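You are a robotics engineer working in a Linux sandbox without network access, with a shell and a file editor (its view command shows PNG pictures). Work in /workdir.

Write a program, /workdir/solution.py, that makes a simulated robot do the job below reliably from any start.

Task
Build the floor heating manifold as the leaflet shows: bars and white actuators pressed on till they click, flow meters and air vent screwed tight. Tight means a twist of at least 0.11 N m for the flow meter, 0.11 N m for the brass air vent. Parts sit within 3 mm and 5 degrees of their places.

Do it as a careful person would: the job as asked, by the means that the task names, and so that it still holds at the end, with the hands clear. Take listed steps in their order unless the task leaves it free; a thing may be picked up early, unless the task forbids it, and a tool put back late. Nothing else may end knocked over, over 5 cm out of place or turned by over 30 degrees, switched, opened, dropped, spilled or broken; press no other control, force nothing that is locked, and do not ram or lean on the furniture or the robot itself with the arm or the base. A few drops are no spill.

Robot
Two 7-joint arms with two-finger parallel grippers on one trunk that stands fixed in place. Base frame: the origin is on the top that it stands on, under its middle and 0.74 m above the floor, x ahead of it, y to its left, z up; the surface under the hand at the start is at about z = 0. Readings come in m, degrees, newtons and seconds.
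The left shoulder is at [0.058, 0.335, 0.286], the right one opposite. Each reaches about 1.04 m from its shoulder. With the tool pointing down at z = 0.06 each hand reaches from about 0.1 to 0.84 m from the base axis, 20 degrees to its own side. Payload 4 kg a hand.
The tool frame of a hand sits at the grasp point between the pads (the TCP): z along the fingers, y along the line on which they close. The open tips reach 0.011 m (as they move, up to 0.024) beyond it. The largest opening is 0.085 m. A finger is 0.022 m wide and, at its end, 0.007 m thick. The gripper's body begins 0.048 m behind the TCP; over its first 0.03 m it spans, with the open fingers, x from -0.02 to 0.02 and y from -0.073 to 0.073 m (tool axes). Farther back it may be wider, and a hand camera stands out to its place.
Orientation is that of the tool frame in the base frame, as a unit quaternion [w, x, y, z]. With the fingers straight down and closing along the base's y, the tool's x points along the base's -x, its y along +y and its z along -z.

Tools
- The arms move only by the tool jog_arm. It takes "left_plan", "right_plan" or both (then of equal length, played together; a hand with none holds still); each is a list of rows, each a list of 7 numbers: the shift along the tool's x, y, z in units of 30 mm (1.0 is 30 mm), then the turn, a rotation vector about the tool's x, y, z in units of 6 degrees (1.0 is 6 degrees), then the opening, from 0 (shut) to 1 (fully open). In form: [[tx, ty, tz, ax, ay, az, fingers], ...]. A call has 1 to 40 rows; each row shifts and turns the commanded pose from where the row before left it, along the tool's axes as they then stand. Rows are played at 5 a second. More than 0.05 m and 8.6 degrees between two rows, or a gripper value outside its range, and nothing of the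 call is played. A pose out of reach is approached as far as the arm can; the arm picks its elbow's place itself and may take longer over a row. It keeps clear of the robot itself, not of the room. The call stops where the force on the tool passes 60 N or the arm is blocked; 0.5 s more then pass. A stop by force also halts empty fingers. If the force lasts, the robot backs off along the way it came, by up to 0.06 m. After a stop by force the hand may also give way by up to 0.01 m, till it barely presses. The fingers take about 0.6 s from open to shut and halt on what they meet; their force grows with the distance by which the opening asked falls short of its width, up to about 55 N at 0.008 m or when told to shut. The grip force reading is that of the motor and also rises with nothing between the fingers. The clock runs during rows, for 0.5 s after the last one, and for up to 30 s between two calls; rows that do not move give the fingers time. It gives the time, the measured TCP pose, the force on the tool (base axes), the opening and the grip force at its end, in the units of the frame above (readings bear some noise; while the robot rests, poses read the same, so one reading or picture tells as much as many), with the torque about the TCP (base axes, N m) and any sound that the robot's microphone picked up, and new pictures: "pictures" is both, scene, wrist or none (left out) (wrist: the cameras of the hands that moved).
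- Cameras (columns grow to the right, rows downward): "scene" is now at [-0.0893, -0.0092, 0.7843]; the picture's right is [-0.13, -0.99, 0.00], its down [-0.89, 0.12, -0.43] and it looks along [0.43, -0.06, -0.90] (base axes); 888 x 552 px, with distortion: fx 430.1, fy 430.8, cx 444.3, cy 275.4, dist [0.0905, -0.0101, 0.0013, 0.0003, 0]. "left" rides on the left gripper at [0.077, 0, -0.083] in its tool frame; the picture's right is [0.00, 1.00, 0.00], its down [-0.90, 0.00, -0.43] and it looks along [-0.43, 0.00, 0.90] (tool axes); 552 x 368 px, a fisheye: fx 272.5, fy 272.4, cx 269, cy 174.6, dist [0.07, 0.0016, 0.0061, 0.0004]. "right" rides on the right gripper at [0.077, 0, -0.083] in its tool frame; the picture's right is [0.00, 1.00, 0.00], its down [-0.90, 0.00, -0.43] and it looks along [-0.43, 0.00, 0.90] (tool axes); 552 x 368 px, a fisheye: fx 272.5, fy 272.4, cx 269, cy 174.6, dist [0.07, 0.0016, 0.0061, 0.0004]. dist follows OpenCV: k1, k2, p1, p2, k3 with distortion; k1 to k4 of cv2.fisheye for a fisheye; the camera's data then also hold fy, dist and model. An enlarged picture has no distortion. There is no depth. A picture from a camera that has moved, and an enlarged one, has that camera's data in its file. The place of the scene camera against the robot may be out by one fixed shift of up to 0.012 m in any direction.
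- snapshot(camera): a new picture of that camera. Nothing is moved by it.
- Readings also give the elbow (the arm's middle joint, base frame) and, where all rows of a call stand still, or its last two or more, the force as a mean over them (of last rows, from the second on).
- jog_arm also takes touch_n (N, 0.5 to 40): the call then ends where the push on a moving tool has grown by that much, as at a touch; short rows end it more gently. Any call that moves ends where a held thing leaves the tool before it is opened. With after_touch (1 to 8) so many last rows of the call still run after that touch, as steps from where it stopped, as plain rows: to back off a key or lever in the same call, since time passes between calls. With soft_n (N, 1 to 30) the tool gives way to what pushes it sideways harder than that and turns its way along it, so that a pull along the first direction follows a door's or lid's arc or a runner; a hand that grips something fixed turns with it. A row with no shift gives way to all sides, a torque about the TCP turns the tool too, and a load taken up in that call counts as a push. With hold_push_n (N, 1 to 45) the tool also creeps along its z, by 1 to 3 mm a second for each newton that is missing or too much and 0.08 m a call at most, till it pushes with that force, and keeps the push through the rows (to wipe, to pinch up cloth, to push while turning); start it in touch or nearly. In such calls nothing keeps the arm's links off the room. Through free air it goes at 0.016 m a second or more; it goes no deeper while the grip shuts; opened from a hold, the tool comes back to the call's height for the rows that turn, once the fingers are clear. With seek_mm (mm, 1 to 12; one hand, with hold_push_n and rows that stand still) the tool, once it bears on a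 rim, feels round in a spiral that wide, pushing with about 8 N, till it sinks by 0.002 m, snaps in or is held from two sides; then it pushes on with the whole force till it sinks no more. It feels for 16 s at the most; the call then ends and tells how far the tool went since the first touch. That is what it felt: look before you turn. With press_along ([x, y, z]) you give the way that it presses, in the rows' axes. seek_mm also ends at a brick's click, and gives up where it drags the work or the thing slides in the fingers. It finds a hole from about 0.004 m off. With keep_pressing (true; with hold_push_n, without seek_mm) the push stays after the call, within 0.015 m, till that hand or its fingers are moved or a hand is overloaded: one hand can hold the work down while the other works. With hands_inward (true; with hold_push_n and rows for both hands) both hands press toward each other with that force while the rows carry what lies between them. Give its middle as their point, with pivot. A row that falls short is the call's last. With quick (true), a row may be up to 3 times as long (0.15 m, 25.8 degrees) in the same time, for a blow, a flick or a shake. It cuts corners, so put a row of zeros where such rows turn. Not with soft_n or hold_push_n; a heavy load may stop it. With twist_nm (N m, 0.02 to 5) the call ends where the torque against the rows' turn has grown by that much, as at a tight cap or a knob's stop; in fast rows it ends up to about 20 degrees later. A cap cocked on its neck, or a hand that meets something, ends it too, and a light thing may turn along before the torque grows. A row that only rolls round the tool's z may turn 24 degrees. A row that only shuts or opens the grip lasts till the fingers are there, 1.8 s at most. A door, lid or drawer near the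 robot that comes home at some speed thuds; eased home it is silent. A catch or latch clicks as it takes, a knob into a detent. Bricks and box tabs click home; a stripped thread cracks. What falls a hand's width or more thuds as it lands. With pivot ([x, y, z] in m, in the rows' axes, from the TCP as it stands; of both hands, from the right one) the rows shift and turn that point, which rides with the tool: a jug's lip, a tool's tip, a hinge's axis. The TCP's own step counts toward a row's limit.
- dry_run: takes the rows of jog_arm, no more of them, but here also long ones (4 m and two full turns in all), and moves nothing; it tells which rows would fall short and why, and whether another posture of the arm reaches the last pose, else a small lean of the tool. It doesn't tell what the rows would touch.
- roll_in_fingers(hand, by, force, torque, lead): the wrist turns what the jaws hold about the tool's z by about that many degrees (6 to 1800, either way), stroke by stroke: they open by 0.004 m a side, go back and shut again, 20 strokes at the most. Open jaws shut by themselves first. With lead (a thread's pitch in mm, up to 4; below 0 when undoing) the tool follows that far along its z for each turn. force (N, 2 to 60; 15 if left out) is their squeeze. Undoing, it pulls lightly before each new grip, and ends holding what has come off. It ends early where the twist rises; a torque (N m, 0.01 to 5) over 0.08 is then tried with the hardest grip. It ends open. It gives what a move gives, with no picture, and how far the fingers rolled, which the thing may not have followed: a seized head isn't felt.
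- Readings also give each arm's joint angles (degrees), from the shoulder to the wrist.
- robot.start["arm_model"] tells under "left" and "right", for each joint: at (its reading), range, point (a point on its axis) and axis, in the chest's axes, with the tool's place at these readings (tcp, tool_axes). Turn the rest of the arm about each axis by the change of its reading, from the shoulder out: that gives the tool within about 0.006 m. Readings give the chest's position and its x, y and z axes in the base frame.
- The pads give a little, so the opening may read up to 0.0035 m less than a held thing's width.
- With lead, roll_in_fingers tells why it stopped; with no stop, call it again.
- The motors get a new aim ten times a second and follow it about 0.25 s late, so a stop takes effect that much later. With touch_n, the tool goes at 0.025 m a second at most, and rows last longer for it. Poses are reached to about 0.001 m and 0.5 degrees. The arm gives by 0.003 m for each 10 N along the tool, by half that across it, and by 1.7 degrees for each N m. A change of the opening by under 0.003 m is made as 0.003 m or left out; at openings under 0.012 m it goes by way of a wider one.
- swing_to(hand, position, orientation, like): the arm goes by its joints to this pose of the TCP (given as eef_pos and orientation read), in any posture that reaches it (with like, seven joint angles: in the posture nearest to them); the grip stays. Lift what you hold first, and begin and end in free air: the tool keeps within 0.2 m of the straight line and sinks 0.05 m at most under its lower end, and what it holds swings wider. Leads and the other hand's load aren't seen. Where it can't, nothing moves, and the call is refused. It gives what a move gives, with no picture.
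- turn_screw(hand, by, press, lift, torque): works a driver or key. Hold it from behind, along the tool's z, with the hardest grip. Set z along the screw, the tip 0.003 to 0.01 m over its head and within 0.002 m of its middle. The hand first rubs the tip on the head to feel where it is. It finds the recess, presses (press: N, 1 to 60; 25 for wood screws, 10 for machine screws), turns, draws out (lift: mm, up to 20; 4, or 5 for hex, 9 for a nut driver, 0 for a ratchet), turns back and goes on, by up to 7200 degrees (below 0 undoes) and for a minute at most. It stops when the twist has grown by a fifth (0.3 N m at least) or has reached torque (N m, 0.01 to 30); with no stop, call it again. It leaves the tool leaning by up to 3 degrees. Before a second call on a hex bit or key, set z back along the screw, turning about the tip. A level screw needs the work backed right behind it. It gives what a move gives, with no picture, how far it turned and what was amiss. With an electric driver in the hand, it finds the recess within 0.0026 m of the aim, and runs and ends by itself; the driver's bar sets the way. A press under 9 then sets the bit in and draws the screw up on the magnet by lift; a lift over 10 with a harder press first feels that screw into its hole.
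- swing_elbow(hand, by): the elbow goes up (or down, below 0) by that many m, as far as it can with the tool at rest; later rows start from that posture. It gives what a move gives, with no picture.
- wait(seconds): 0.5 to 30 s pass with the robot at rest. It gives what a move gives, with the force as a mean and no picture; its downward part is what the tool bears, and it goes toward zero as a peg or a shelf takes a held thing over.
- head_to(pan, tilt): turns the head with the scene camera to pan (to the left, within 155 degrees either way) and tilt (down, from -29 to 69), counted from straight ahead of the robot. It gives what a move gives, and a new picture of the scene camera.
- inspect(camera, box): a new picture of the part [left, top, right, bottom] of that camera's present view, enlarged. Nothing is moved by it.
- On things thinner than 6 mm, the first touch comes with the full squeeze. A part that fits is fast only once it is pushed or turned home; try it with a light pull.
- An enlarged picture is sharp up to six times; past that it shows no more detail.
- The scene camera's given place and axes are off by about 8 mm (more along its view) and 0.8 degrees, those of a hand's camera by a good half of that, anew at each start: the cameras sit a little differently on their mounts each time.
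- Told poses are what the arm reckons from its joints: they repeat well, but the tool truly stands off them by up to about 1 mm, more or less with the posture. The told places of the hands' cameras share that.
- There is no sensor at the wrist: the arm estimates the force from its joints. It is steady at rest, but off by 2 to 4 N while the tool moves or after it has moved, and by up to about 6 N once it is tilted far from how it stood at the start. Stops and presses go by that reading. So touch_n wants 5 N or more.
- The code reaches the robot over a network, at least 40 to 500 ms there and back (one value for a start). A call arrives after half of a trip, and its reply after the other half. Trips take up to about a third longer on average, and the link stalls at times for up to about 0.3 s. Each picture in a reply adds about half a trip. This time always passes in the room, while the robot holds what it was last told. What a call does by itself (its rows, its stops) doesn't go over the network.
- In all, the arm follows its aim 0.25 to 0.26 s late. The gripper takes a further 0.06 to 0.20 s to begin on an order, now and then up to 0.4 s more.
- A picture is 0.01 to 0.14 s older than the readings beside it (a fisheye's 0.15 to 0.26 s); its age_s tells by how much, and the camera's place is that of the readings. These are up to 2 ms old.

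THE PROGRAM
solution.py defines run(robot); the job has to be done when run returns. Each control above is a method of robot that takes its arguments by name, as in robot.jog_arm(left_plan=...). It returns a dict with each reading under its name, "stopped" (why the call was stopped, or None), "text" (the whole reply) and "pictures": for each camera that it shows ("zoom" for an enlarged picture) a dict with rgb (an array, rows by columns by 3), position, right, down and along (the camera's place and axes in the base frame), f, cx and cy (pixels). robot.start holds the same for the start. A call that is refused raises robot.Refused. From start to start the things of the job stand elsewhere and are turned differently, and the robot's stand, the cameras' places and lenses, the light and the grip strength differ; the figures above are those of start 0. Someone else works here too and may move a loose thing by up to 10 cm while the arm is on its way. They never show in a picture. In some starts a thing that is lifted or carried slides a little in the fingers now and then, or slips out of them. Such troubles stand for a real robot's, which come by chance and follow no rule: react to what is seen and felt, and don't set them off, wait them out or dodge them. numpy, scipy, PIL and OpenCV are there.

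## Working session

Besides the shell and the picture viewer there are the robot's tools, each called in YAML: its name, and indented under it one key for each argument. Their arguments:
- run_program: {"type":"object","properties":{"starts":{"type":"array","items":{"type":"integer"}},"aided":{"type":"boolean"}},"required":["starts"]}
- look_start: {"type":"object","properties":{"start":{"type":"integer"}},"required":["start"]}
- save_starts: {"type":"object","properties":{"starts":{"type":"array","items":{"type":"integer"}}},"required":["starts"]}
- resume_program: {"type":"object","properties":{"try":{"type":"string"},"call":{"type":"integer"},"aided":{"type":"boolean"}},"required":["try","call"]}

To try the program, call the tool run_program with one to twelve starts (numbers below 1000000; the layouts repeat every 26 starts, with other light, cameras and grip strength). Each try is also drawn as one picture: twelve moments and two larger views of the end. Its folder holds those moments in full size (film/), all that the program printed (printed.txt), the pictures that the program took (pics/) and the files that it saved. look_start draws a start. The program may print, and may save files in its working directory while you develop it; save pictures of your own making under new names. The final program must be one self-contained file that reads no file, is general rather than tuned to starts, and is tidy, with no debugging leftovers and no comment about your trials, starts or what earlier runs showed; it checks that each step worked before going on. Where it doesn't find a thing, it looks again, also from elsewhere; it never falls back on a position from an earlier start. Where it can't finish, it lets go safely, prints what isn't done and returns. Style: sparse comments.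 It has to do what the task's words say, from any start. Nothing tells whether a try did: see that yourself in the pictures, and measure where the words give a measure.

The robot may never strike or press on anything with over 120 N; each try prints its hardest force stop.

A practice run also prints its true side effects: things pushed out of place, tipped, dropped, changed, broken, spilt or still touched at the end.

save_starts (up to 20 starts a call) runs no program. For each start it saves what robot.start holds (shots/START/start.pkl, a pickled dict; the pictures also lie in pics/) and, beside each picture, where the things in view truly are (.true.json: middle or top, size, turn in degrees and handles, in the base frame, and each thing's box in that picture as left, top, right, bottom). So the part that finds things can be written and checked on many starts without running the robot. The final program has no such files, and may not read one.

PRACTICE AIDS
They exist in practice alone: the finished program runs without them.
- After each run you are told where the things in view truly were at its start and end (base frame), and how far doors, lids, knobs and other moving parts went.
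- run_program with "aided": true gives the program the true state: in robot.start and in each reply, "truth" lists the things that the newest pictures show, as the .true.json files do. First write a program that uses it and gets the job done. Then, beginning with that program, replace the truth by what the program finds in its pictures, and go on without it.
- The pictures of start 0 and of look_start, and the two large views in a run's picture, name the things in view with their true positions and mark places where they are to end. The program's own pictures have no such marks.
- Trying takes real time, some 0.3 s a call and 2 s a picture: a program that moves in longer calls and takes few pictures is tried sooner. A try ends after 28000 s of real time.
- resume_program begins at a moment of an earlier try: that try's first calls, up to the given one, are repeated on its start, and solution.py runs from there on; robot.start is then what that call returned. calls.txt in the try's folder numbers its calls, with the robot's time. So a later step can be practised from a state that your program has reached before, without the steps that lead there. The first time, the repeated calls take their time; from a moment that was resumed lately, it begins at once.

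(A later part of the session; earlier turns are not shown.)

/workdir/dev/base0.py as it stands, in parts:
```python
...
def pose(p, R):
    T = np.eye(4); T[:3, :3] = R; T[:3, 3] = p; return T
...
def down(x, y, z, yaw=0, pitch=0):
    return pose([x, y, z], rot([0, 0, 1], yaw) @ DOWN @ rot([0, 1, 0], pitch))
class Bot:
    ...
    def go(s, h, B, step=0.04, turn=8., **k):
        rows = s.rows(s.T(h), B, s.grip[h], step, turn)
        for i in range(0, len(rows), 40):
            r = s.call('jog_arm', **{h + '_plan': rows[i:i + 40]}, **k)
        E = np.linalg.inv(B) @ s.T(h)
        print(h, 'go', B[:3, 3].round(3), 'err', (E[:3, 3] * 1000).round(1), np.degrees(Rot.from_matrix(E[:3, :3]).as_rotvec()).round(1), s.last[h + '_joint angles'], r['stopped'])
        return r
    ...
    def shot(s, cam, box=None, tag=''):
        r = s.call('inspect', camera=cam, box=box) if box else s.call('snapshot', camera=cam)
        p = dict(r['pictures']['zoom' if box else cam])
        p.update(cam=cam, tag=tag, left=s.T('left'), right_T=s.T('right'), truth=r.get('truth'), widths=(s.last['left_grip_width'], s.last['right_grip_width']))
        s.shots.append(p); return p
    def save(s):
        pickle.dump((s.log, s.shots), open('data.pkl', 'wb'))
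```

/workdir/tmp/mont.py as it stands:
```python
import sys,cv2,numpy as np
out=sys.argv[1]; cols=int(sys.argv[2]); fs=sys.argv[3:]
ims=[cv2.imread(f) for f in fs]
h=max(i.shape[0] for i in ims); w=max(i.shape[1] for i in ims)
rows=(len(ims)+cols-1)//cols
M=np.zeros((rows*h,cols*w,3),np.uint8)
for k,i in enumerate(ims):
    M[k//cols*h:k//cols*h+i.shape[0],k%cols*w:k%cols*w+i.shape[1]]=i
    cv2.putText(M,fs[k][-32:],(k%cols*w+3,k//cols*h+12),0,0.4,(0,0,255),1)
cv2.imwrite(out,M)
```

```bash
cd /workdir; R=runs/004_start0; ls $R $R/pics | tr '\n' ' '; grep " go " $R/printed.txt; python3 tmp/mont.py tmp/m.png 3 $(ls $R/pics/*.png | grep -E "00[3-9]|01[0-2]" | head -6); python3 tmp/mont.py tmp/m2.png 2 $(ls $R/pics/*scene.png | tail -4)
```

```text
runs/004_start0: calls.txt data.pkl film film.png pics printed.txt solution.py  runs/004_start0/pics: 000_left.json 000_left.png 000_right.json 000_right.png 000_scene.json 000_scene.png 003_right.json 003_right.png 004_zoom.json 004_zoom.png 007_right.json 007_right.png 008_zoom.json 008_zoom.png 010_right.json 010_right.png 011_zoom.json 011_zoom.png 014_right.json 014_right.png 015_zoom.json 015_zoom.png 017_right.json 017_right.png 018_zoom.json 018_zoom.png 020_right.json 020_right.png 021_zoom.json 021_zoom.png 024_scene.json 024_scene.png 025_scene.json 025_scene.png 026_scene.json 026_scene.png 027_scene.json 027_scene.png left go [0.35 0.4  0.33] err [ 0.5 -0.6  0.2] [-0.1  0.   0.1] [-8.4, -1.5, 5.1, 103.8, 0.2, 77.7, -166.5] None
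right go [ 0.27  -0.075  0.2  ] err [-0.1 -0.1 -0.1] [-0.1  0.   0.1] [51.6, 10.8, 1.6, 116.3, -0.4, 52.9, 130.2] None
right go [ 0.27  -0.075  0.2  ] err [-0.5 -0.5 -0.2] [ 0.1  0.2 -0.1] [14.9, 15.7, -43.4, 114.8, 13.4, 54.5, 175.0] None
right go [ 0.27  -0.075  0.2  ] err [-0.   0.7  0.2] [ 0.1 -0.1  0.3] [32.2, 12.3, -21.3, 115.4, 5.5, 53.3, 63.3] None
right go [ 0.27  -0.075  0.2  ] err [-0.2  0.1  0.4] [ 0.1  0.2 -0.3] [39.6, 11.4, -12.4, 116.1, 2.9, 52.6, 6.6] None
right go [ 0.27  -0.075  0.2  ] err [-0.2  0.1  0.1] [ 0.2  0.1 -0.1] [46.9, 10.9, -4.0, 116.4, 1.0, 52.6, -51.3] None
right go [ 0.27  -0.075  0.2  ] err [-0.1  0.  -0.2] [0.  0.3 0.1] [54.1, 10.9, 4.1, 116.2, -0.7, 53.1, -109.6] None
right go [ 0.3  -0.3   0.25] err [-0.4  0.   0.6] [-0.   0.2  0.2] [33.3, -6.2, 24.2, 123.3, 2.8, 62.4, 79.4] None
```

View /workdir/tmp/m.png

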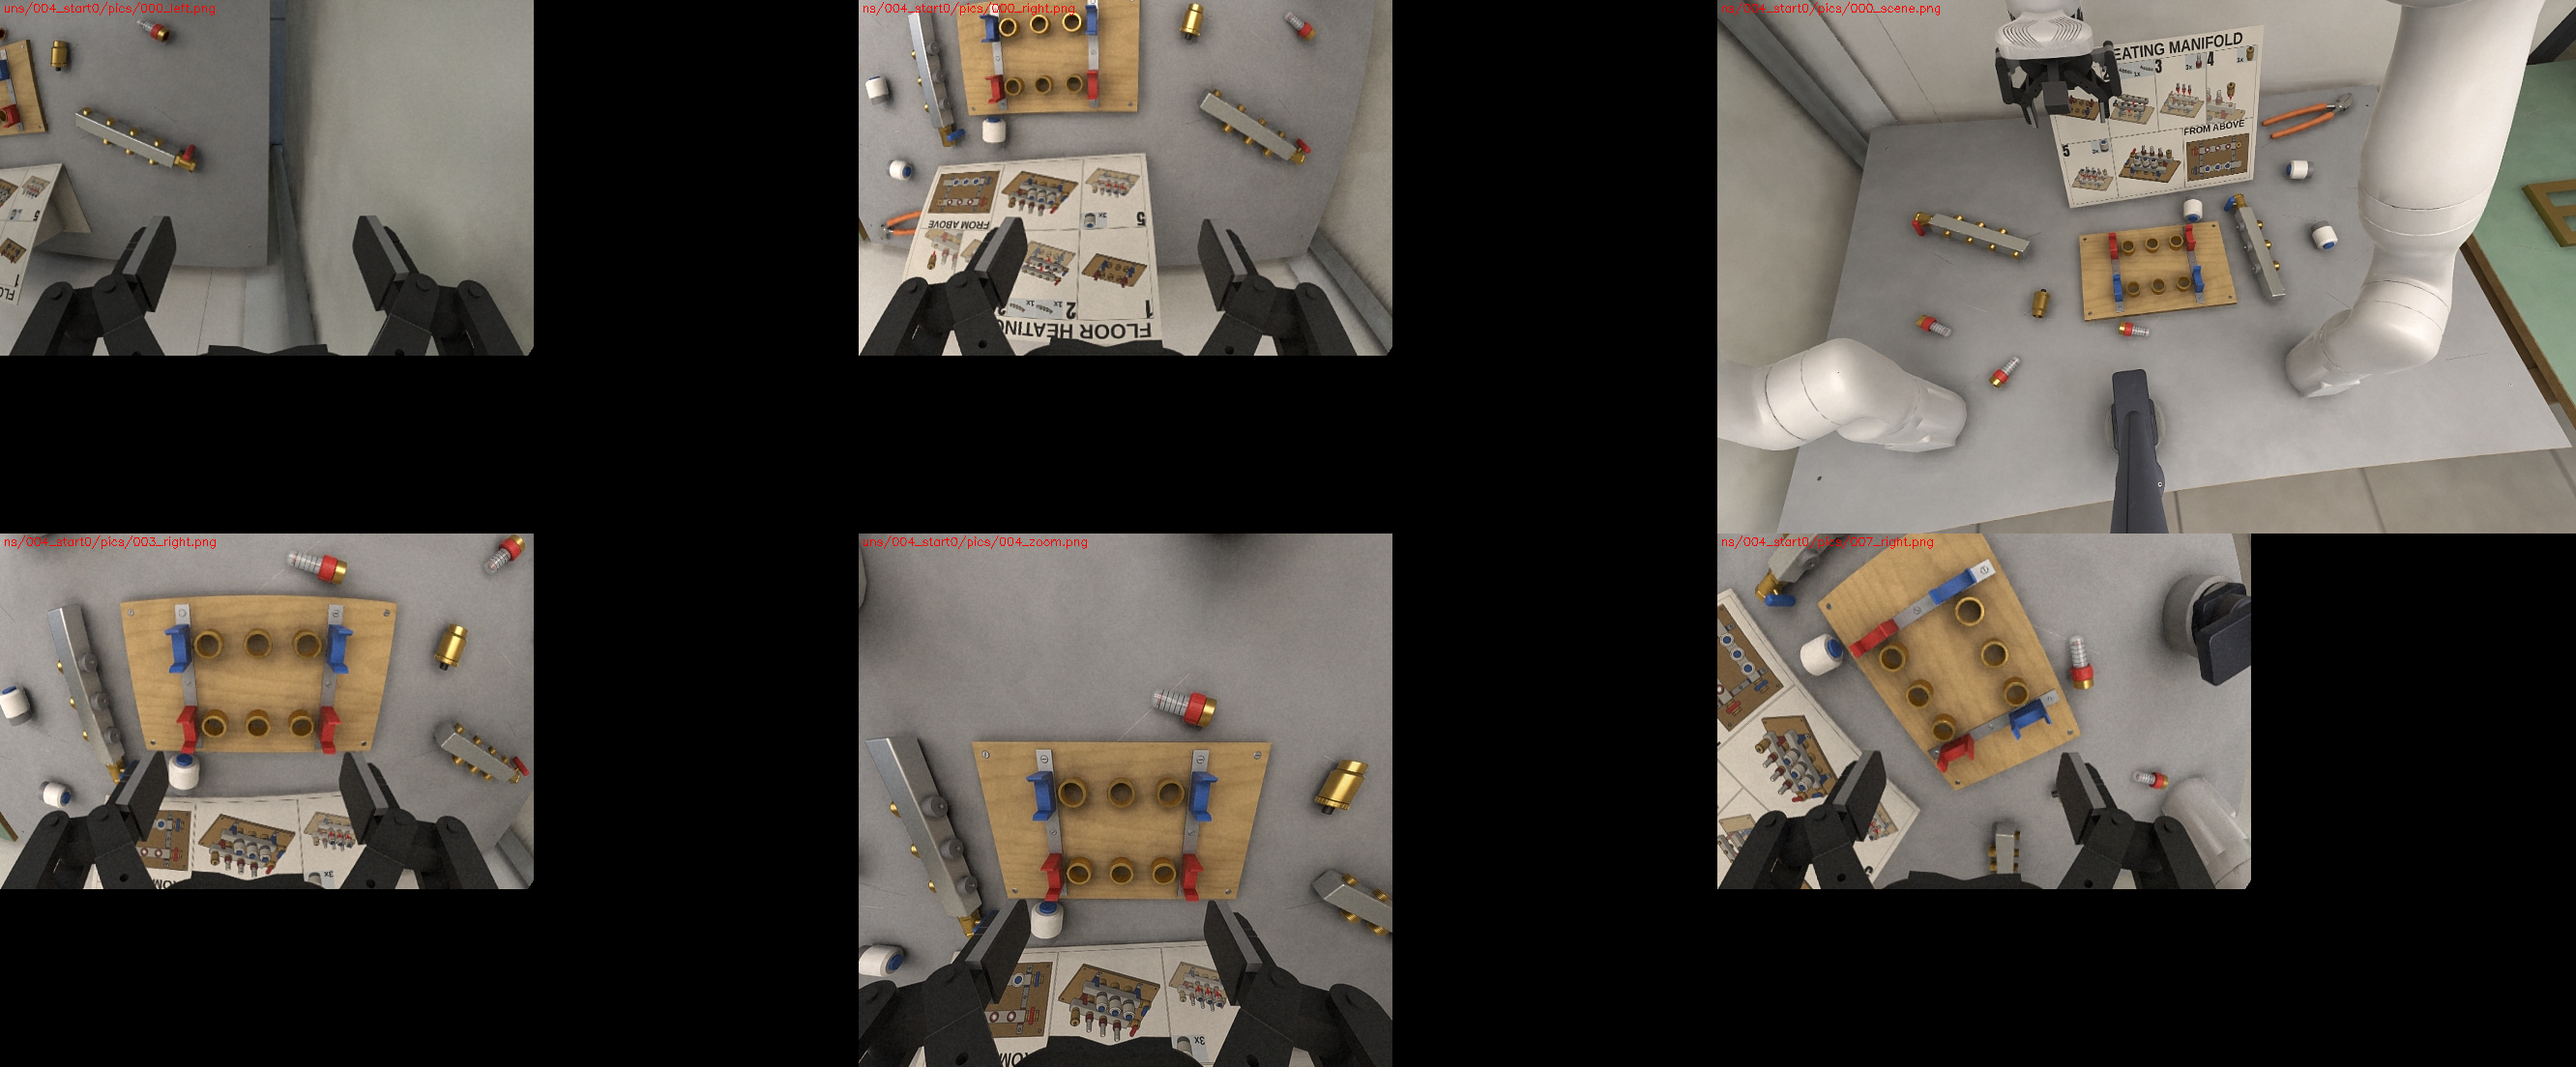

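View /workdir/tmp/m2.png

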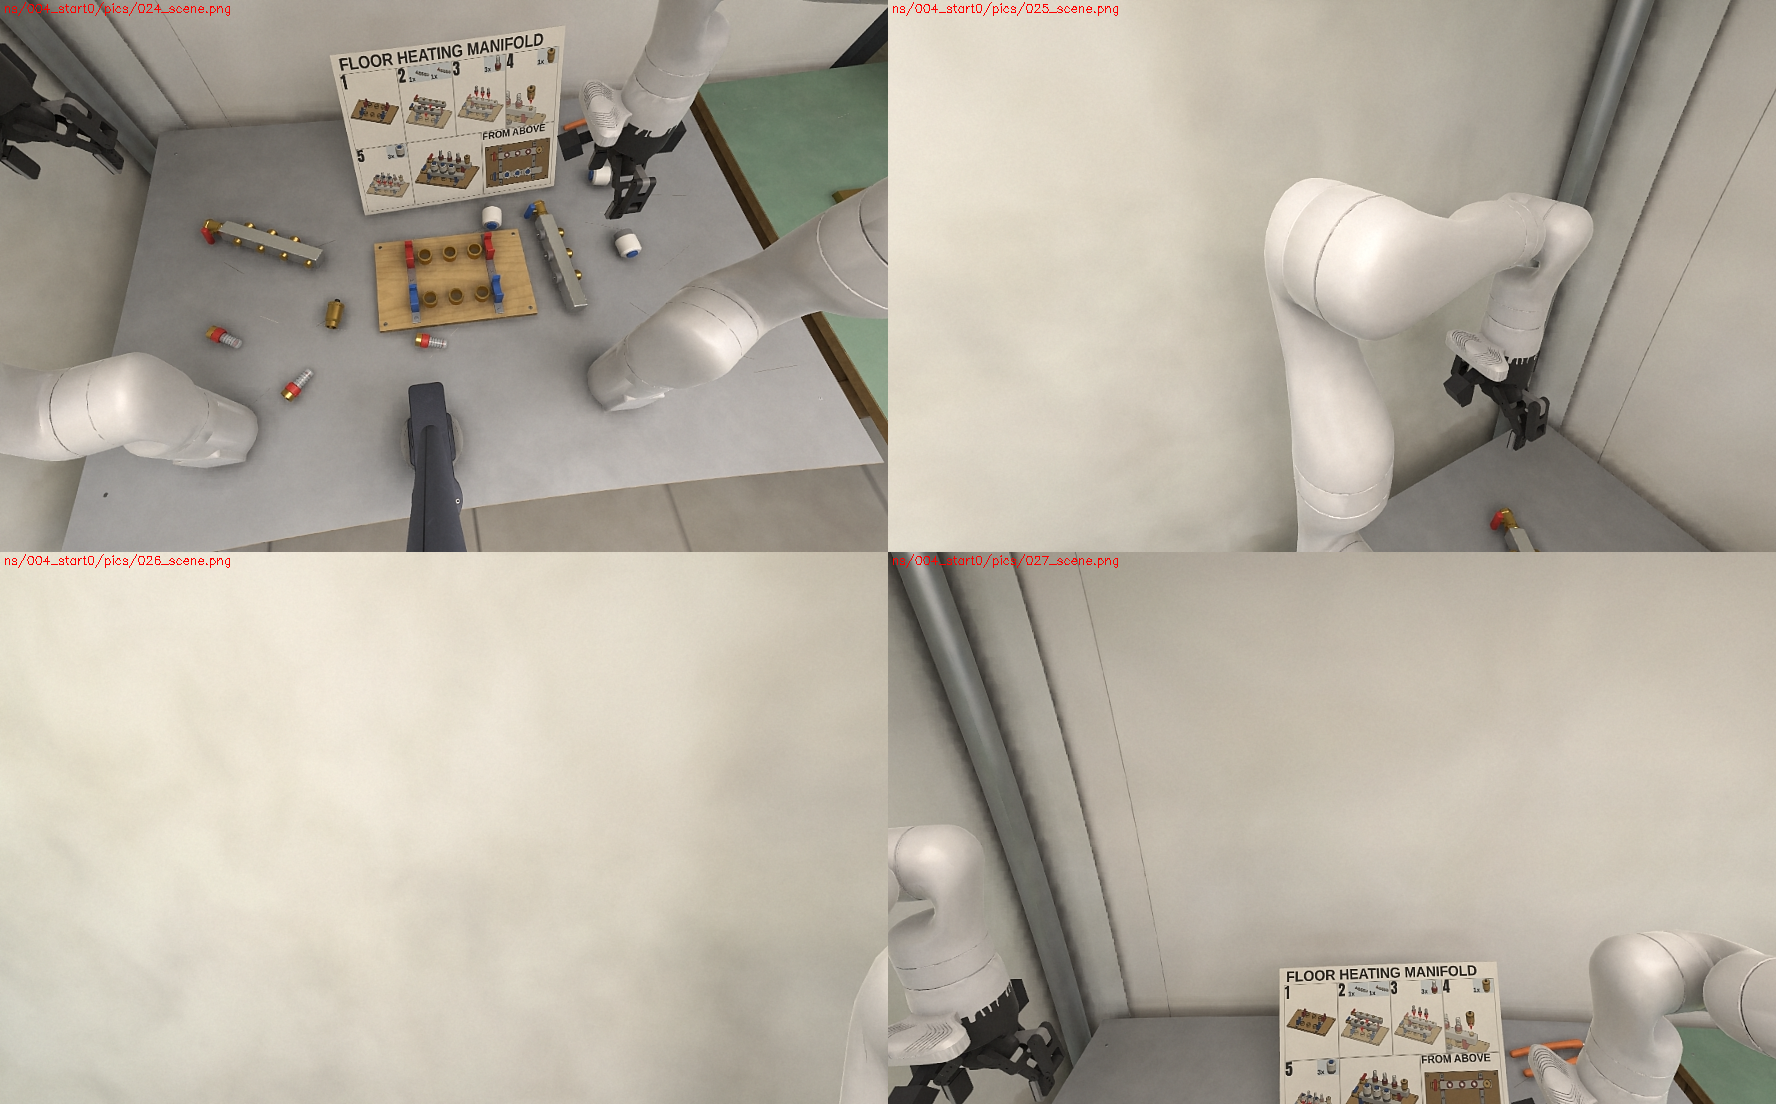

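```bash
cd /workdir; cat >> dev/base0.py <<'E'
import cv2
def project(p, X):
    X = np.atleast_2d(X) - p['position']
    c = np.stack([X @ p['right'], X @ p['down'], X @ p['along']], -1)
    x = c[:, :2] / c[:, 2:]
    r2 = (x ** 2).sum(1, keepdims=True)
    m = p.get('model')
    if m == 'fisheye':
        r = np.sqrt(r2) + 1e-12; t = np.arctan2(np.linalg.norm(c[:, :2], axis=1, keepdims=True), c[:, 2:]); k = p['dist']
        x = c[:, :2] / (np.linalg.norm(c[:, :2], axis=1, keepdims=True) + 1e-12) * t * (1 + k[0] * t**2 + k[1] * t**4 + k[2] * t**6 + k[3] * t**8)
    elif m == 'radial':
        k1, k2, p1, p2, k3 = p['dist']; a, b = x[:, :1], x[:, 1:]
        x = x * (1 + k1 * r2 + k2 * r2**2 + k3 * r2**3) + np.hstack([2 * p1 * a * b + p2 * (r2 + 2 * a * a), p1 * (r2 + 2 * b * b) + 2 * p2 * a * b])
    return x * [p['f'], p.get('fy', p['f'])] + [p['cx'], p['cy']]
def wide(b, cam):
    p = dict(b.r.start['pictures'][cam])
    if cam != 'scene':
        T = b.T(cam); R = T[:3, :3]
        p.update(position=T[:3, 3] + R @ [0.077, 0, -0.083], right=R[:, 1], down=R @ [-0.903, 0, -0.429], along=R @ [-0.429, 0, 0.903])
    return p
def zoom(b, cam, P, rad, tag=''):
    p = wide(b, cam); P = np.array(P, float)
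    d = P - p['position']; u = np.cross(d, p['down']); u /= np.linalg.norm(u); v = np.cross(d, u); v /= np.linalg.norm(v)
    q = project(p, [P + rad * u, P - rad * u, P + rad * v, P - rad * v]); H, W = p['rgb'].shape[:2]
    box = [int(max(0, q[:, 0].min())), int(max(0, q[:, 1].min())), int(min(W, q[:, 0].max())), int(min(H, q[:, 1].max()))]
    s = b.shot(cam, box, tag); s['box'] = box; s['P'] = P
    return s
def aim(P, dist, yaw, pitch=0, off=12):
    R = down(0, 0, 0, yaw, pitch)[:3, :3]
    d = R @ [-np.sin(np.radians(off)), 0, np.cos(np.radians(off))]
    return pose(np.array(P) - d * dist - R @ [0.077, 0, -0.083], R)
E
cat dev/base0.py > solution.py; cat >> solution.py <<'E'
def run(robot):
    b=Bot(robot)
    try:
        b.go('left',down(0.35,0.40,0.33))
        C=[0.29,-0.072,0.02]
        for yaw,pitch,d in ((0,0,0.25),(0,-20,0.25),(-90,25,0.24),(-90,-20,0.26),(-180,0,0.25),(-180,-25,0.25),(-270,-20,0.25),(-270,25,0.25)):
            b.go('right',aim(C,d,yaw,pitch))
            zoom(b,'right',C,0.14,'board')
        for yaw in (-200,-90): b.go('right',down(0.3,-0.15,0.25,yaw))
        for tag,P,yaws,rad,d in (('blue',[0.319,-0.288,0.018],((-90,12),(-90,-30),(-90,45),(0,0)),0.14,0.24),('act',[0.321,-0.432,0.02],((0,12),(-90,-20),(-90,40)),0.04,0.17)):
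            for yaw,pitch in yaws:
                b.go('right',aim(P,d,yaw,pitch)); zoom(b,'right',P,rad,tag)
        b.go('right',down(0.3,-0.35,0.25,-90))
        for yaw in (0,90): b.go('left',down(0.33,0.25,0.25,yaw))
        for tag,P,yaws,rad,d in (('red',[0.415,0.292,0.018],((160,12),(160,-25),(160,45),(70,0)),0.14,0.24),('vent',[0.245,0.156,0.015],((0,12),(0,-30),(90,0)),0.04,0.17),('meter',[0.168,-0.018,0.012],((90,12),(90,45),(170,0)),0.04,0.17)):
            for yaw,pitch in yaws:
                b.go('left',aim(P,d,yaw,pitch)); zoom(b,'left',P,rad,tag)
        b.go('left',down(0.3,0.15,0.25,170))
        for yaw,pitch,d in ((180,0,0.25),(90,-20,0.25),(90,25,0.25),(0,-10,0.25)):
            b.go('left',aim(C,d,yaw,pitch))
            zoom(b,'left',C,0.14,'board')
    finally:
        b.save()
E
```

```text
(no output)
```

run_program:
  starts: [0]
  aided: true

```text
start 0: the program crashed; ended at 69 s after 52 calls; force stops 0; side effects: none; picture: runs/005_start0/film.png
truly, at the start (base frame, m): red manifold bar middle [0.415, 0.292, 0.018], turned -116.0 degrees; blue manifold bar middle [0.319, -0.288, 0.018], turned -175.0 degrees; flow meter middle [0.168, -0.018, 0.012], turned -105.0 degrees; valve actuator middle [0.321, -0.432, 0.02], turned 5.0 degrees; flow meter middle [0.123, 0.219, 0.012], turned -42.0 degrees; valve actuator middle [0.495, -0.43, 0.02], turned -100.0 degrees; flow meter middle [0.224, 0.349, 0.012], turned -121.0 degrees; valve actuator middle [0.421, -0.175, 0.02], turned 80.0 degrees; brass air vent middle [0.245, 0.156, 0.015], turned 167.0 degrees; manifold leaflet middle [0.576, -0.112, 0.133], turned -86.0 degrees
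truly, at the end (base frame, m): red manifold bar middle [0.415, 0.292, 0.018], turned -116.0 degrees; blue manifold bar middle [0.319, -0.288, 0.018], turned -175.0 degrees; flow meter middle [0.168, -0.018, 0.012], turned -105.0 degrees; valve actuator middle [0.321, -0.432, 0.02], turned 5.0 degrees; flow meter middle [0.123, 0.219, 0.012], turned -42.0 degrees; valve actuator middle [0.495, -0.43, 0.02], turned -100.0 degrees; flow meter middle [0.224, 0.349, 0.012], turned -121.0 degrees; valve actuator middle [0.421, -0.175, 0.02], turned 80.0 degrees; brass air vent middle [0.245, 0.156, 0.015], turned 167.0 degrees; manifold leaflet middle [0.576, -0.112, 0.133], turned -86.0 degrees; water pump pliers middle [0.66, -0.511, 0.008], turned -76.0 degrees
3, 138.9, 70.1, 81.4, 15.4] None
right go [ 0.321 -0.517  0.057] err [ 0.7 -0.4  1. ] [0.1 0.1 0. ] [81.6, -94.1, 86.4, 104.4, 53.2, 89.8, 82.7] None
right go [ 0.3  -0.35  0.25] err [-1.   0.6 -0.4] [-0.1 -0.2 -0.1] [99.1, -40.9, 61.4, 124.0, 35.9, 80.7, 38.5] None
left go [0.33 0.25 0.25] err [0.2 0.7 0.3] [-0.1  0.1  0. ] [-91.7, -26.8, -78.2, 115.9, -27.5, 72.2, -156.1] None
left go [0.33 0.25 0.25] err [-1.3  1.   1. ] [ 0.3  0.2 18.8] [-120.2, -71.2, -43.9, 116.9, -48.1, 117.6, -175.4] None
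left go [0.36  0.312 0.161] err [  9.1  65.3 -87.3] [-9.1 -9.2 88.1] [-120.6, -71.1, -44.1, 117.0, -48.1, 117.4, -175.5] None
left go [0.452 0.278 0.167] err [-131.1   64.3  -27.3] [19.2 20.1 86.5] [-120.8, -71.3, -44.2, 117.2, -48.2, 117.4, -175.7] None
left go [0.296 0.335 0.106] err [134.2  61.3 -56.5] [-33.  -34.1  80. ] [-122.1, -70.9, -44.2, 119.4, -48.4, 117.0, -176.0] None
left go [0.424 0.317 0.17 ] err [-0.1 -0.7  0.2] [ 0.1  0.3 -0. ] [-135.1, -77.1, -61.3, 112.1, -65.9, 110.8, -175.2] None
left go [0.303 0.156 0.088] err [0.3 0.4 0.3] [-0.1 -0.4  0.1] [-103.3, -73.7, -80.2, 120.9, -62.6, 97.8, -133.7] None
left go [0.239 0.156 0.108] err [-14.8  -0.2  16. ] [ 0.  13.7  0. ] [-68.3, -42.1, -90.1, 144.8, -67.3, 37.9, -151.2] None
left go [0.245 0.198 0.098] err [ 32.1 -11.8  -2.4] [ 9.7 -9.8 68.1] [-70.8, -44.2, -88.9, 142.6, -61.3, 43.1, -175.5] None
left go [0.168 0.04  0.085] err [-119.4  -88.5  -41.6] [  2.5 -20.3  69.1] [-70.7, -44.1, -88.9, 142.6, -61.3, 43.1, -175.5] None
Traceback (most recent call last):
  File "solution.py", line 96, in run
    b.go('left',aim(P,d,yaw,pitch)); zoom(b,'left',P,rad,tag)
                                     ~~~~^^^^^^^^^^^^^^^^^^^^
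  File "solution.py", line 74, in zoom
    s = b.shot(cam, box, tag); s['box'] = box; s['P'] = P
  File "solution.py", line 43, in shot
    r = s.call('inspect', camera=cam, box=box) if box else s.call('snapshot', camera=cam)
        ~~~~~~^^^^^^^^^^^^^^^^^^^^^^^^^^^^^^^^
  File "solution.py", line 19, in call
    r = getattr(s.r, name)(**k)
Refused: -10 is not a number from 0 to 368
```

```bash
cd /workdir; R=runs/005_start0; grep " go " $R/printed.txt | head -19 | cut -c1-150; python3 - <<'E'
import pickle,cv2,numpy as np
log,shots=pickle.load(open('runs/005_start0/data.pkl','rb'))
print([(i,s['tag'],s['rgb'].shape[:2],round(s['f'])) for i,s in enumerate(shots)])
def mont(ix,cols,out):
    M=np.zeros((552*((len(ix)+cols-1)//cols),552*cols,3),np.uint8)
    for k,i in enumerate(ix):
        im=shots[i]['rgb'][:,:,::-1]; M[k//cols*552:k//cols*552+im.shape[0],k%cols*552:k%cols*552+im.shape[1]]=im
    cv2.imwrite(out,M)
mont([2,5,8,9,10,12,13,14,18],3,'tmp/m.png')
E
```

```text
left go [0.35 0.4  0.33] err [ 0.2 -0.2  0.4] [-0.1  0.   0.1] [-8.4, -1.4, 5.2, 103.7, 0.2, 77.6, -166.4] None
right go [ 0.315 -0.072  0.182] err [0.1 0.  0.4] [0.  0.1 0. ] [47.0, 16.4, 2.5, 112.8, -1.0, 50.9, 135.9] None
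right go [ 0.258 -0.072  0.18 ] err [-0.1 -0.1 -0.1] [ 0.  -0.3  0.1] [85.6, 8.2, 17.2, 129.5, 27.2, 38.4, 90.2] None
right go [ 0.29  -0.161  0.146] err [0.3 0.7 0.5] [ 0.2 -0.1  0.1] [36.8, 11.4, 32.1, 140.3, -52.1, 40.6, 128.3] None
right go [ 0.29  -0.035  0.189] err [-0.4 -0.4 -0.8] [-0.5 -0.2 -0.1] [88.7, 33.1, 43.7, 96.6, -8.5, 73.6, 46.6] None
right go [ 0.265 -0.072  0.182] err [-1.1 -0.1  0. ] [ 0.3 -0.2  0.2] [106.5, 23.9, 73.8, 120.0, -28.3, 56.4, -17.7] None
right go [ 0.336 -0.072  0.177] err [ 1.3 -0.2 -0.2] [-0.  -0.1 -0.2] [65.3, 41.8, 55.6, 94.2, -37.4, 89.6, 0.7] None
right go [ 0.29  -0.104  0.18 ] err [-0.1  0.8  0.4] [0.1 0.  0.1] [96.8, 31.2, 97.3, 133.1, -57.3, 67.1, -56.8] None
right go [0.29  0.019 0.156] err [ 0.1 -0.2  0.6] [-0.3  0.1  0. ] [101.6, 66.1, 86.1, 85.1, -42.0, 96.2, -106.8] None
right go [ 0.3  -0.15  0.25] err [ 0.3  0.1 -0.6] [ 0.1 -0.  -0.3] [115.3, 12.5, 92.8, 116.5, -13.9, 64.8, -36.1] None
right go [ 0.3  -0.15  0.25] err [ 0.1  0.3 -0.4] [-0.2 -0.1  0.2] [99.4, 3.3, 66.7, 116.3, -3.2, 62.4, 58.6] None
right go [ 0.319 -0.346  0.161] err [-0.3 -0.6  0.2] [ 0.3 -0.1 -0.1] [99.7, -22.9, 103.9, 131.8, 14.8, 44.8, 84.5] None
right go [ 0.319 -0.236  0.163] err [-0.   0.7 -1.3] [-0.1 -0.2  0.2] [175.4, -39.8, 111.9, 119.7, 47.2, 84.1, -0.4] None
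right go [ 0.319 -0.414  0.106] err [-1.3 -0.   0.3] [-0.   0.3 -0.1] [83.9, -88.3, 86.7, 117.3, 44.1, 76.6, 73.4] None
right go [ 0.346 -0.288  0.17 ] err [ 0.1  1.1 -0.3] [ 0.6  0.1 -0.3] [132.4, -62.4, 70.0, 127.1, 56.4, 88.4, 96.5] None
right go [ 0.379 -0.432  0.093] err [0.1 0.6 0.7] [-0.4 -0.2  0.5] [117.8, -79.4, 80.9, 115.5, 66.5, 100.0, 123.8] None
right go [ 0.321 -0.443  0.113] err [-0.8 -1.2  1.5] [ 0.1  0.1 -0.3] [121.0, -53.1, 91.3, 138.9, 70.1, 81.4, 15.4] None
right go [ 0.321 -0.517  0.057] err [ 0.7 -0.4  1. ] [0.1 0.1 0. ] [81.6, -94.1, 86.4, 104.4, 53.2, 89.8, 82.7] None
right go [ 0.3  -0.35  0.25] err [-1.   0.6 -0.4] [-0.1 -0.2 -0.1] [99.1, -40.9, 61.4, 124.0, 35.9, 80.7, 38.5] None
[(0, 'board', (552, 552), 428), (1, 'board', (552, 552), 428), (2, 'board', (552, 552), 410), (3, 'board', (552, 552), 446), (4, 'board', (552, 552), 428), (5, 'board', (552, 552), 428), (6, 'board', (552, 552), 428), (7, 'board', (552, 552), 427), (8, 'blue', (552, 552), 410), (9, 'blue', (552, 552), 413), (10, 'blue', (552, 552), 411), (11, 'blue', (552, 552), 413), (12, 'act', (552, 552), 1077), (13, 'act', (552, 552), 1075), (14, 'act', (552, 552), 1081), (15, 'red', (552, 552), 618), (16, 'red', (552, 552), 613), (17, 'red', (552, 552), 597), (18, 'red', (552, 552), 411), (19, 'vent', (552, 552), 1079), (20, 'vent', (552, 552), 1071), (21, 'vent', (552, 552), 1107)]
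```

View /workdir/tmp/m.png

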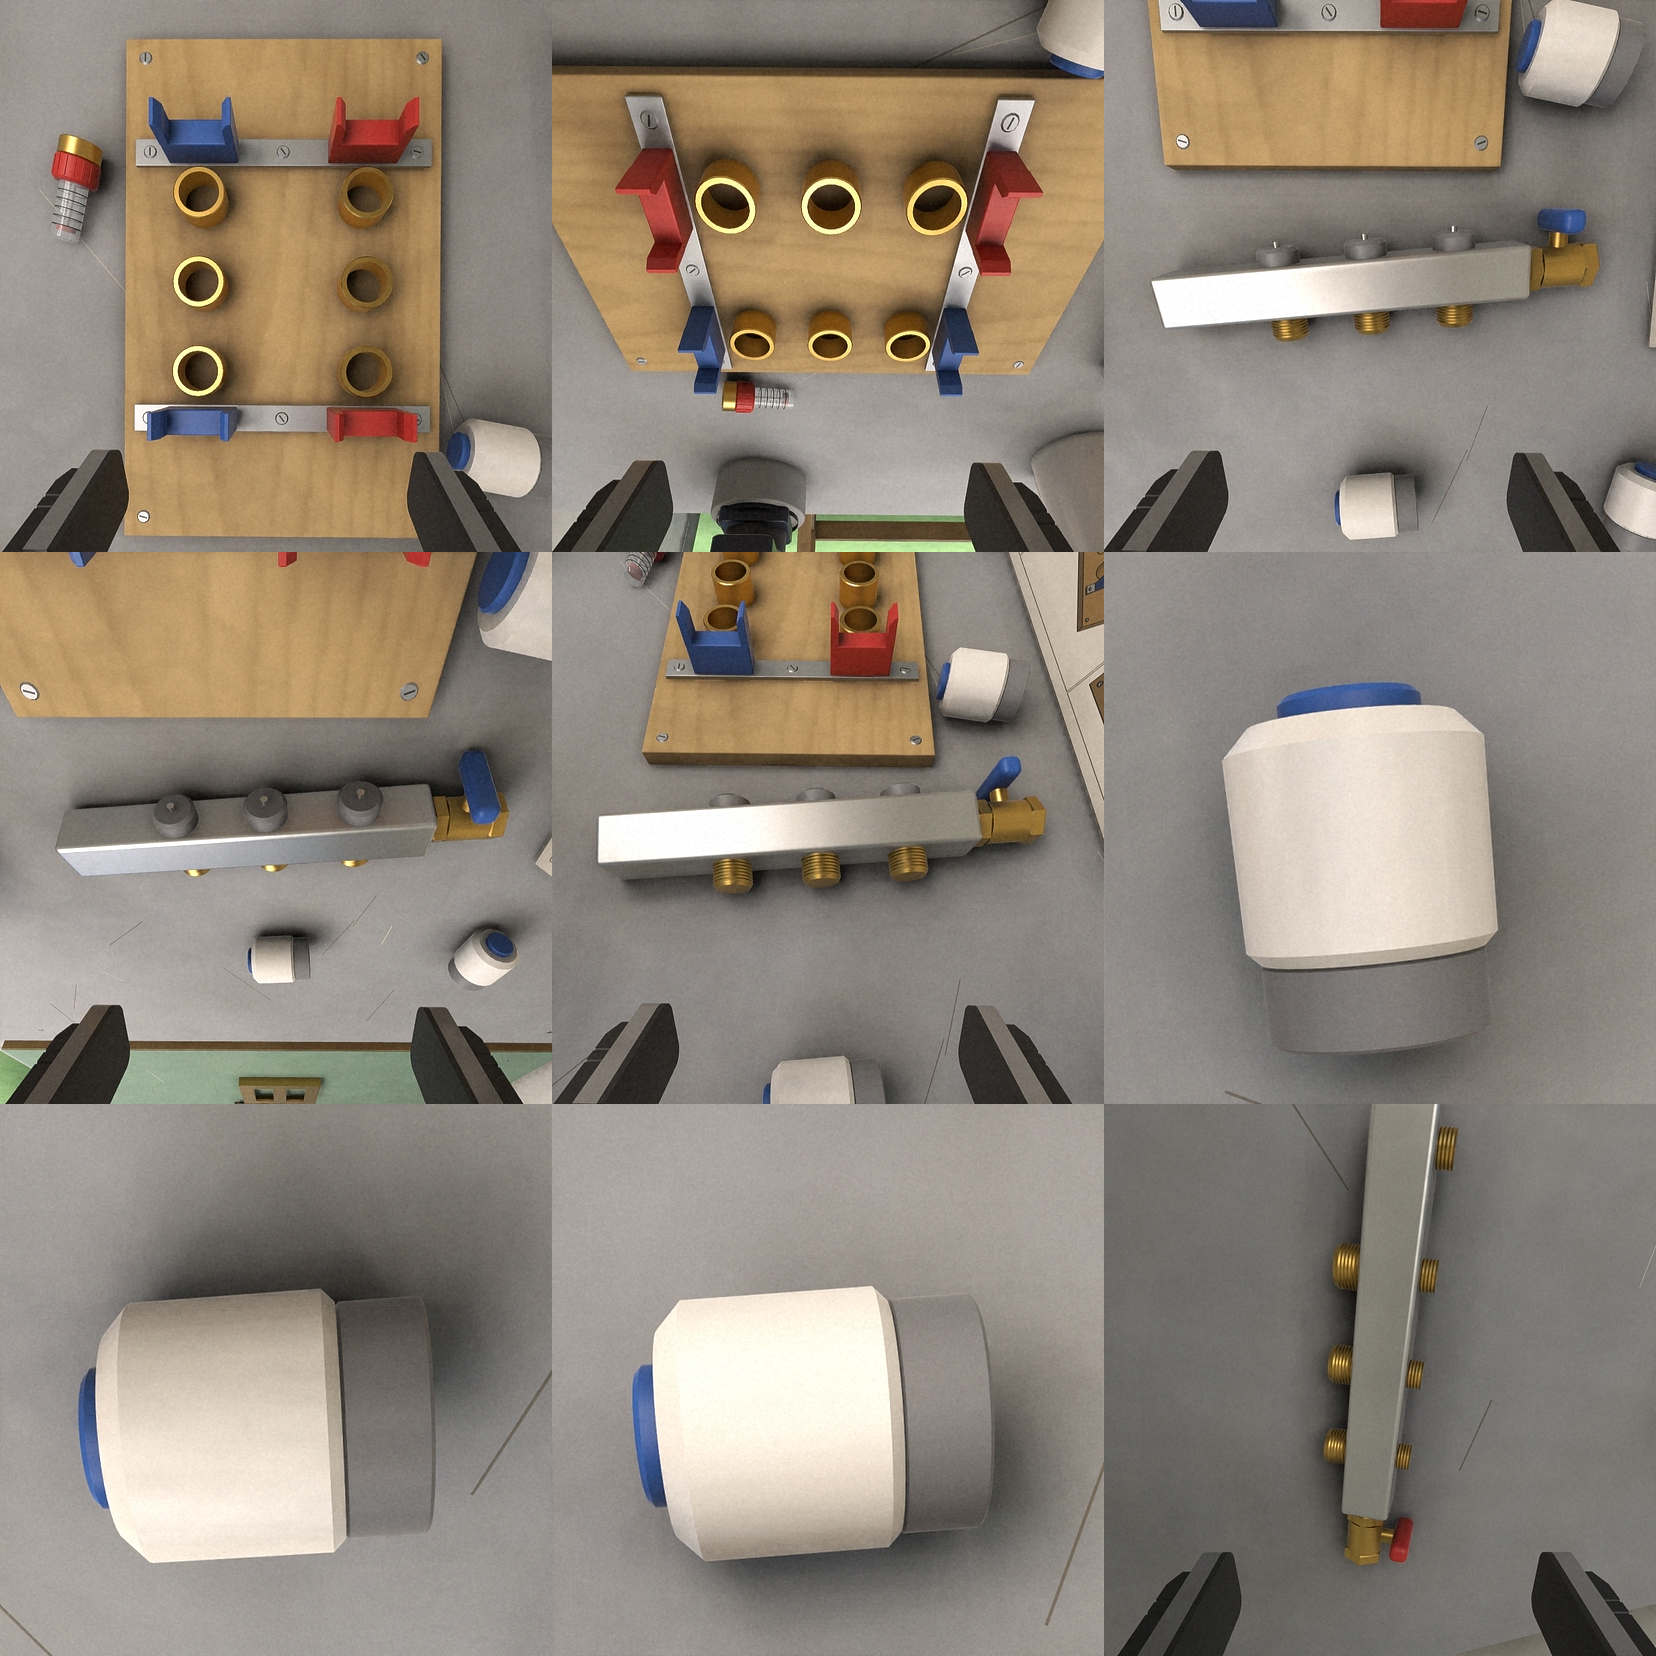

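```bash
cd /workdir; cat > dev/tri.py <<'E'
import pickle,numpy as np
np.set_printoptions(suppress=True,precision=1,linewidth=160)
log,shots=pickle.load(open('runs/005_start0/data.pkl','rb'))
def ray(s,u,v):
    d=s['right']*(u-s['cx'])/s['f']+s['down']*(v-s['cy'])/s['f']+s['along']; return s['position'],d/np.linalg.norm(d)
def tri(*obs):
    A=np.zeros((3,3));b=np.zeros(3)
    for i,u,v in obs:
        o,d=ray(shots[i],u,v);M=np.eye(3)-np.outer(d,d);A+=M;b+=M@o
    return np.linalg.solve(A,b)*1000
def onz(i,u,v,z):
    o,d=ray(shots[i],u,v); return (o+d*(z/1000-o[2])/d[2])*1000
if __name__=='__main__':
  for n,a,b in [('sr+',(367,192),(725,205)),('sr0',(367,281),(831,206)),('sr-',(366,370),(937,207)),('sb+',(199,192),(752,343)),('sb0',(198,281),(830,344)),('sb-',(197,370),(907,344)),('ss',(283,152),(692,269)),('ss',(282,418),(965,271)),('ss',(416,152),(649,121)),('c',(146,58),(641,361)),('c',(144,516),(1018,365)),('clipR',(420,98),(616,193)),('clipB',(148,98),(693,394))]:
    print(n,tri((2,*a),(5,b[0]-552,b[1])))
  for p in [(126,39),(441,39),(125,536),(136,140),(431,167),(135,405),(430,431),(165,163),(238,163),(330,163),(403,163)]: print(p,onz(2,*p,12))
  print('bar')
  for n,a,b in [('pin',(1275,246),(171,803)),('pin',(1362,237),(263,797)),('pin',(1453,230),(360,792))]:
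    print(n,tri((8,a[0]-1104,a[1]),(9,b[0],b[1]-552)))
  for n,a,b in [('c',(1153,281),(599,817)),('c',(1166,327),(598,862)),('c',(1529,245),(976,795)),('c',(1529,292),(979,840)),('stub',(1290,336),(734,885)),('stub',(1372,329),(822,878)),('stub',(1454,321),(909,871)),('h',(1562,214),(1008,764)),('end',(1596,262),(1044,812))]:
    print(n,tri((8,a[0]-1104,a[1]),(10,b[0]-552,b[1]-552)))
E
python3 dev/tri.py
cat > dev/kin_check.py <<'E'
import pickle,numpy as np
from scipy.spatial.transform import Rotation as Rot
np.set_printoptions(suppress=True,precision=2,linewidth=160)
st=pickle.load(open('shots/0/start.pkl','rb'))
log,shots=pickle.load(open('runs/005_start0/data.pkl','rb'))
for h in ('left','right'):
  m=st['arm_model'][h]
  for n,k,r in log:
    if h+'_plan' in k:
        q=np.radians(np.array(r[h+'_joint angles'])-m['at']);R=np.eye(3);t=np.zeros(3)
        for i in range(7):
            a=np.array(m['axis'][i]);Ri=Rot.from_rotvec(a/np.linalg.norm(a)*q[i]).as_matrix();p=np.array(m['point'][i])
            t=t+R@(p-Ri@p);R=R@Ri
        tcp=R@m['tcp']+t+st['chest position'];Rt=R@np.array(m['tool_axes']).T
        w=r[h+'_orientation'];Rm=Rot.from_quat([*w[1:],w[0]])
        print(h,(tcp-r[h+'_eef_pos'])*1000,np.degrees((Rm.inv()*Rot.from_matrix(Rt)).as_rotvec()),r[h+'_wrist_force'],r[h+'_ft_torque'])
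E
python3 dev/kin_check.py | awk 'NR%3==0'
```

```text
sr+ [338.  -27.7  27.8]
sr0 [337.7 -77.2  28.4]
sr- [ 337.1 -126.6   28.7]
sb+ [245.4 -27.8  28.1]
sb0 [244.9 -77.2  28.9]
sb- [ 244.3 -126.3   28.6]
ss [291.9   1.6  14.2]
ss [ 291.1 -154.3   15.8]
ss [369.2   1.1  14.9]
c [211.2  58.1  12.5]
c [ 211.7 -211.1   18.5]
clipR [358.1   6.6  55.2]
clipB [225.    9.   52.5]
(126, 39) [200.4  64.6  12. ]
(441, 39) [384.6  64.   12. ]
(125, 536) [ 198.9 -227.9   12. ]
(136, 140) [206.1   5.7  12. ]
(431, 167) [379.1 -10.3  12. ]
(135, 405) [ 205.1 -150.1   12. ]
(430, 431) [ 379.3 -165.2   12. ]
(165, 163) [223.2  -7.7  12. ]
(238, 163) [266.1  -7.8  12. ]
(330, 163) [320.   -7.9  12. ]
(403, 163) [362.8  -8.   12. ]
bar
pin [ 260.  -275.5   16.9]
pin [ 309.6 -270.5   18.1]
pin [ 360.2 -266.7   19. ]
c [ 195.8 -294.5   30.9]
c [ 198.5 -319.9   28.2]
c [ 400.5 -275.    24.1]
c [ 403.  -300.3   18.3]
stub [ 266.  -326.7   15.2]
stub [ 314.3 -322.4   15.1]
stub [ 362.6 -317.6   14.2]
h [ 415.5 -260.2   31.6]
end [ 439.4 -283.7   20.7]
left [ 0.    0.23 -0.14] [-0.04 -0.08 -0.02] [0.4, -2.0, 0.4] [0.42, 0.13, 0.07]
left [ 0.18  0.01 -0.23] [ 0.02  0.01 -0.  ] [-0.2, -1.3, 0.3] [0.2, -0.04, 0.02]
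left [-0.31 -0.12 -0.1 ] [0.03 0.08 0.05] [0.3, -1.2, 0.4] [0.29, 0.06, -0.05]
right [ 0.09 -0.61  0.07] [ 0.01 -0.    0.13] [-0.6, -1.9, 0.7] [0.34, -0.07, 0.32]
right [ 0.16 -0.72 -0.14] [ 0.05 -0.1  -0.  ] [-1.1, 0.8, 1.7] [-0.06, -0.18, 0.3]
right [ 0.11 -0.48 -0.28] [0.06 0.04 0.1 ] [0.5, -1.5, -0.8] [0.17, 0.13, 0.23]
right [-0.47 -0.14 -0.18] [ 0.11 -0.07 -0.01] [-0.7, 0.2, 0.6] [0.13, -0.2, 0.1]
right [-0.03  0.35  0.16] [ 0.03 -0.06 -0.16] [0.7, 1.3, 0.7] [-0.46, 0.27, 0.14]
right [-0.14 -0.31 -0.02] [ 0.02  0.08 -0.01] [1.6, -0.1, 1.4] [0.22, 0.29, -0.18]
```

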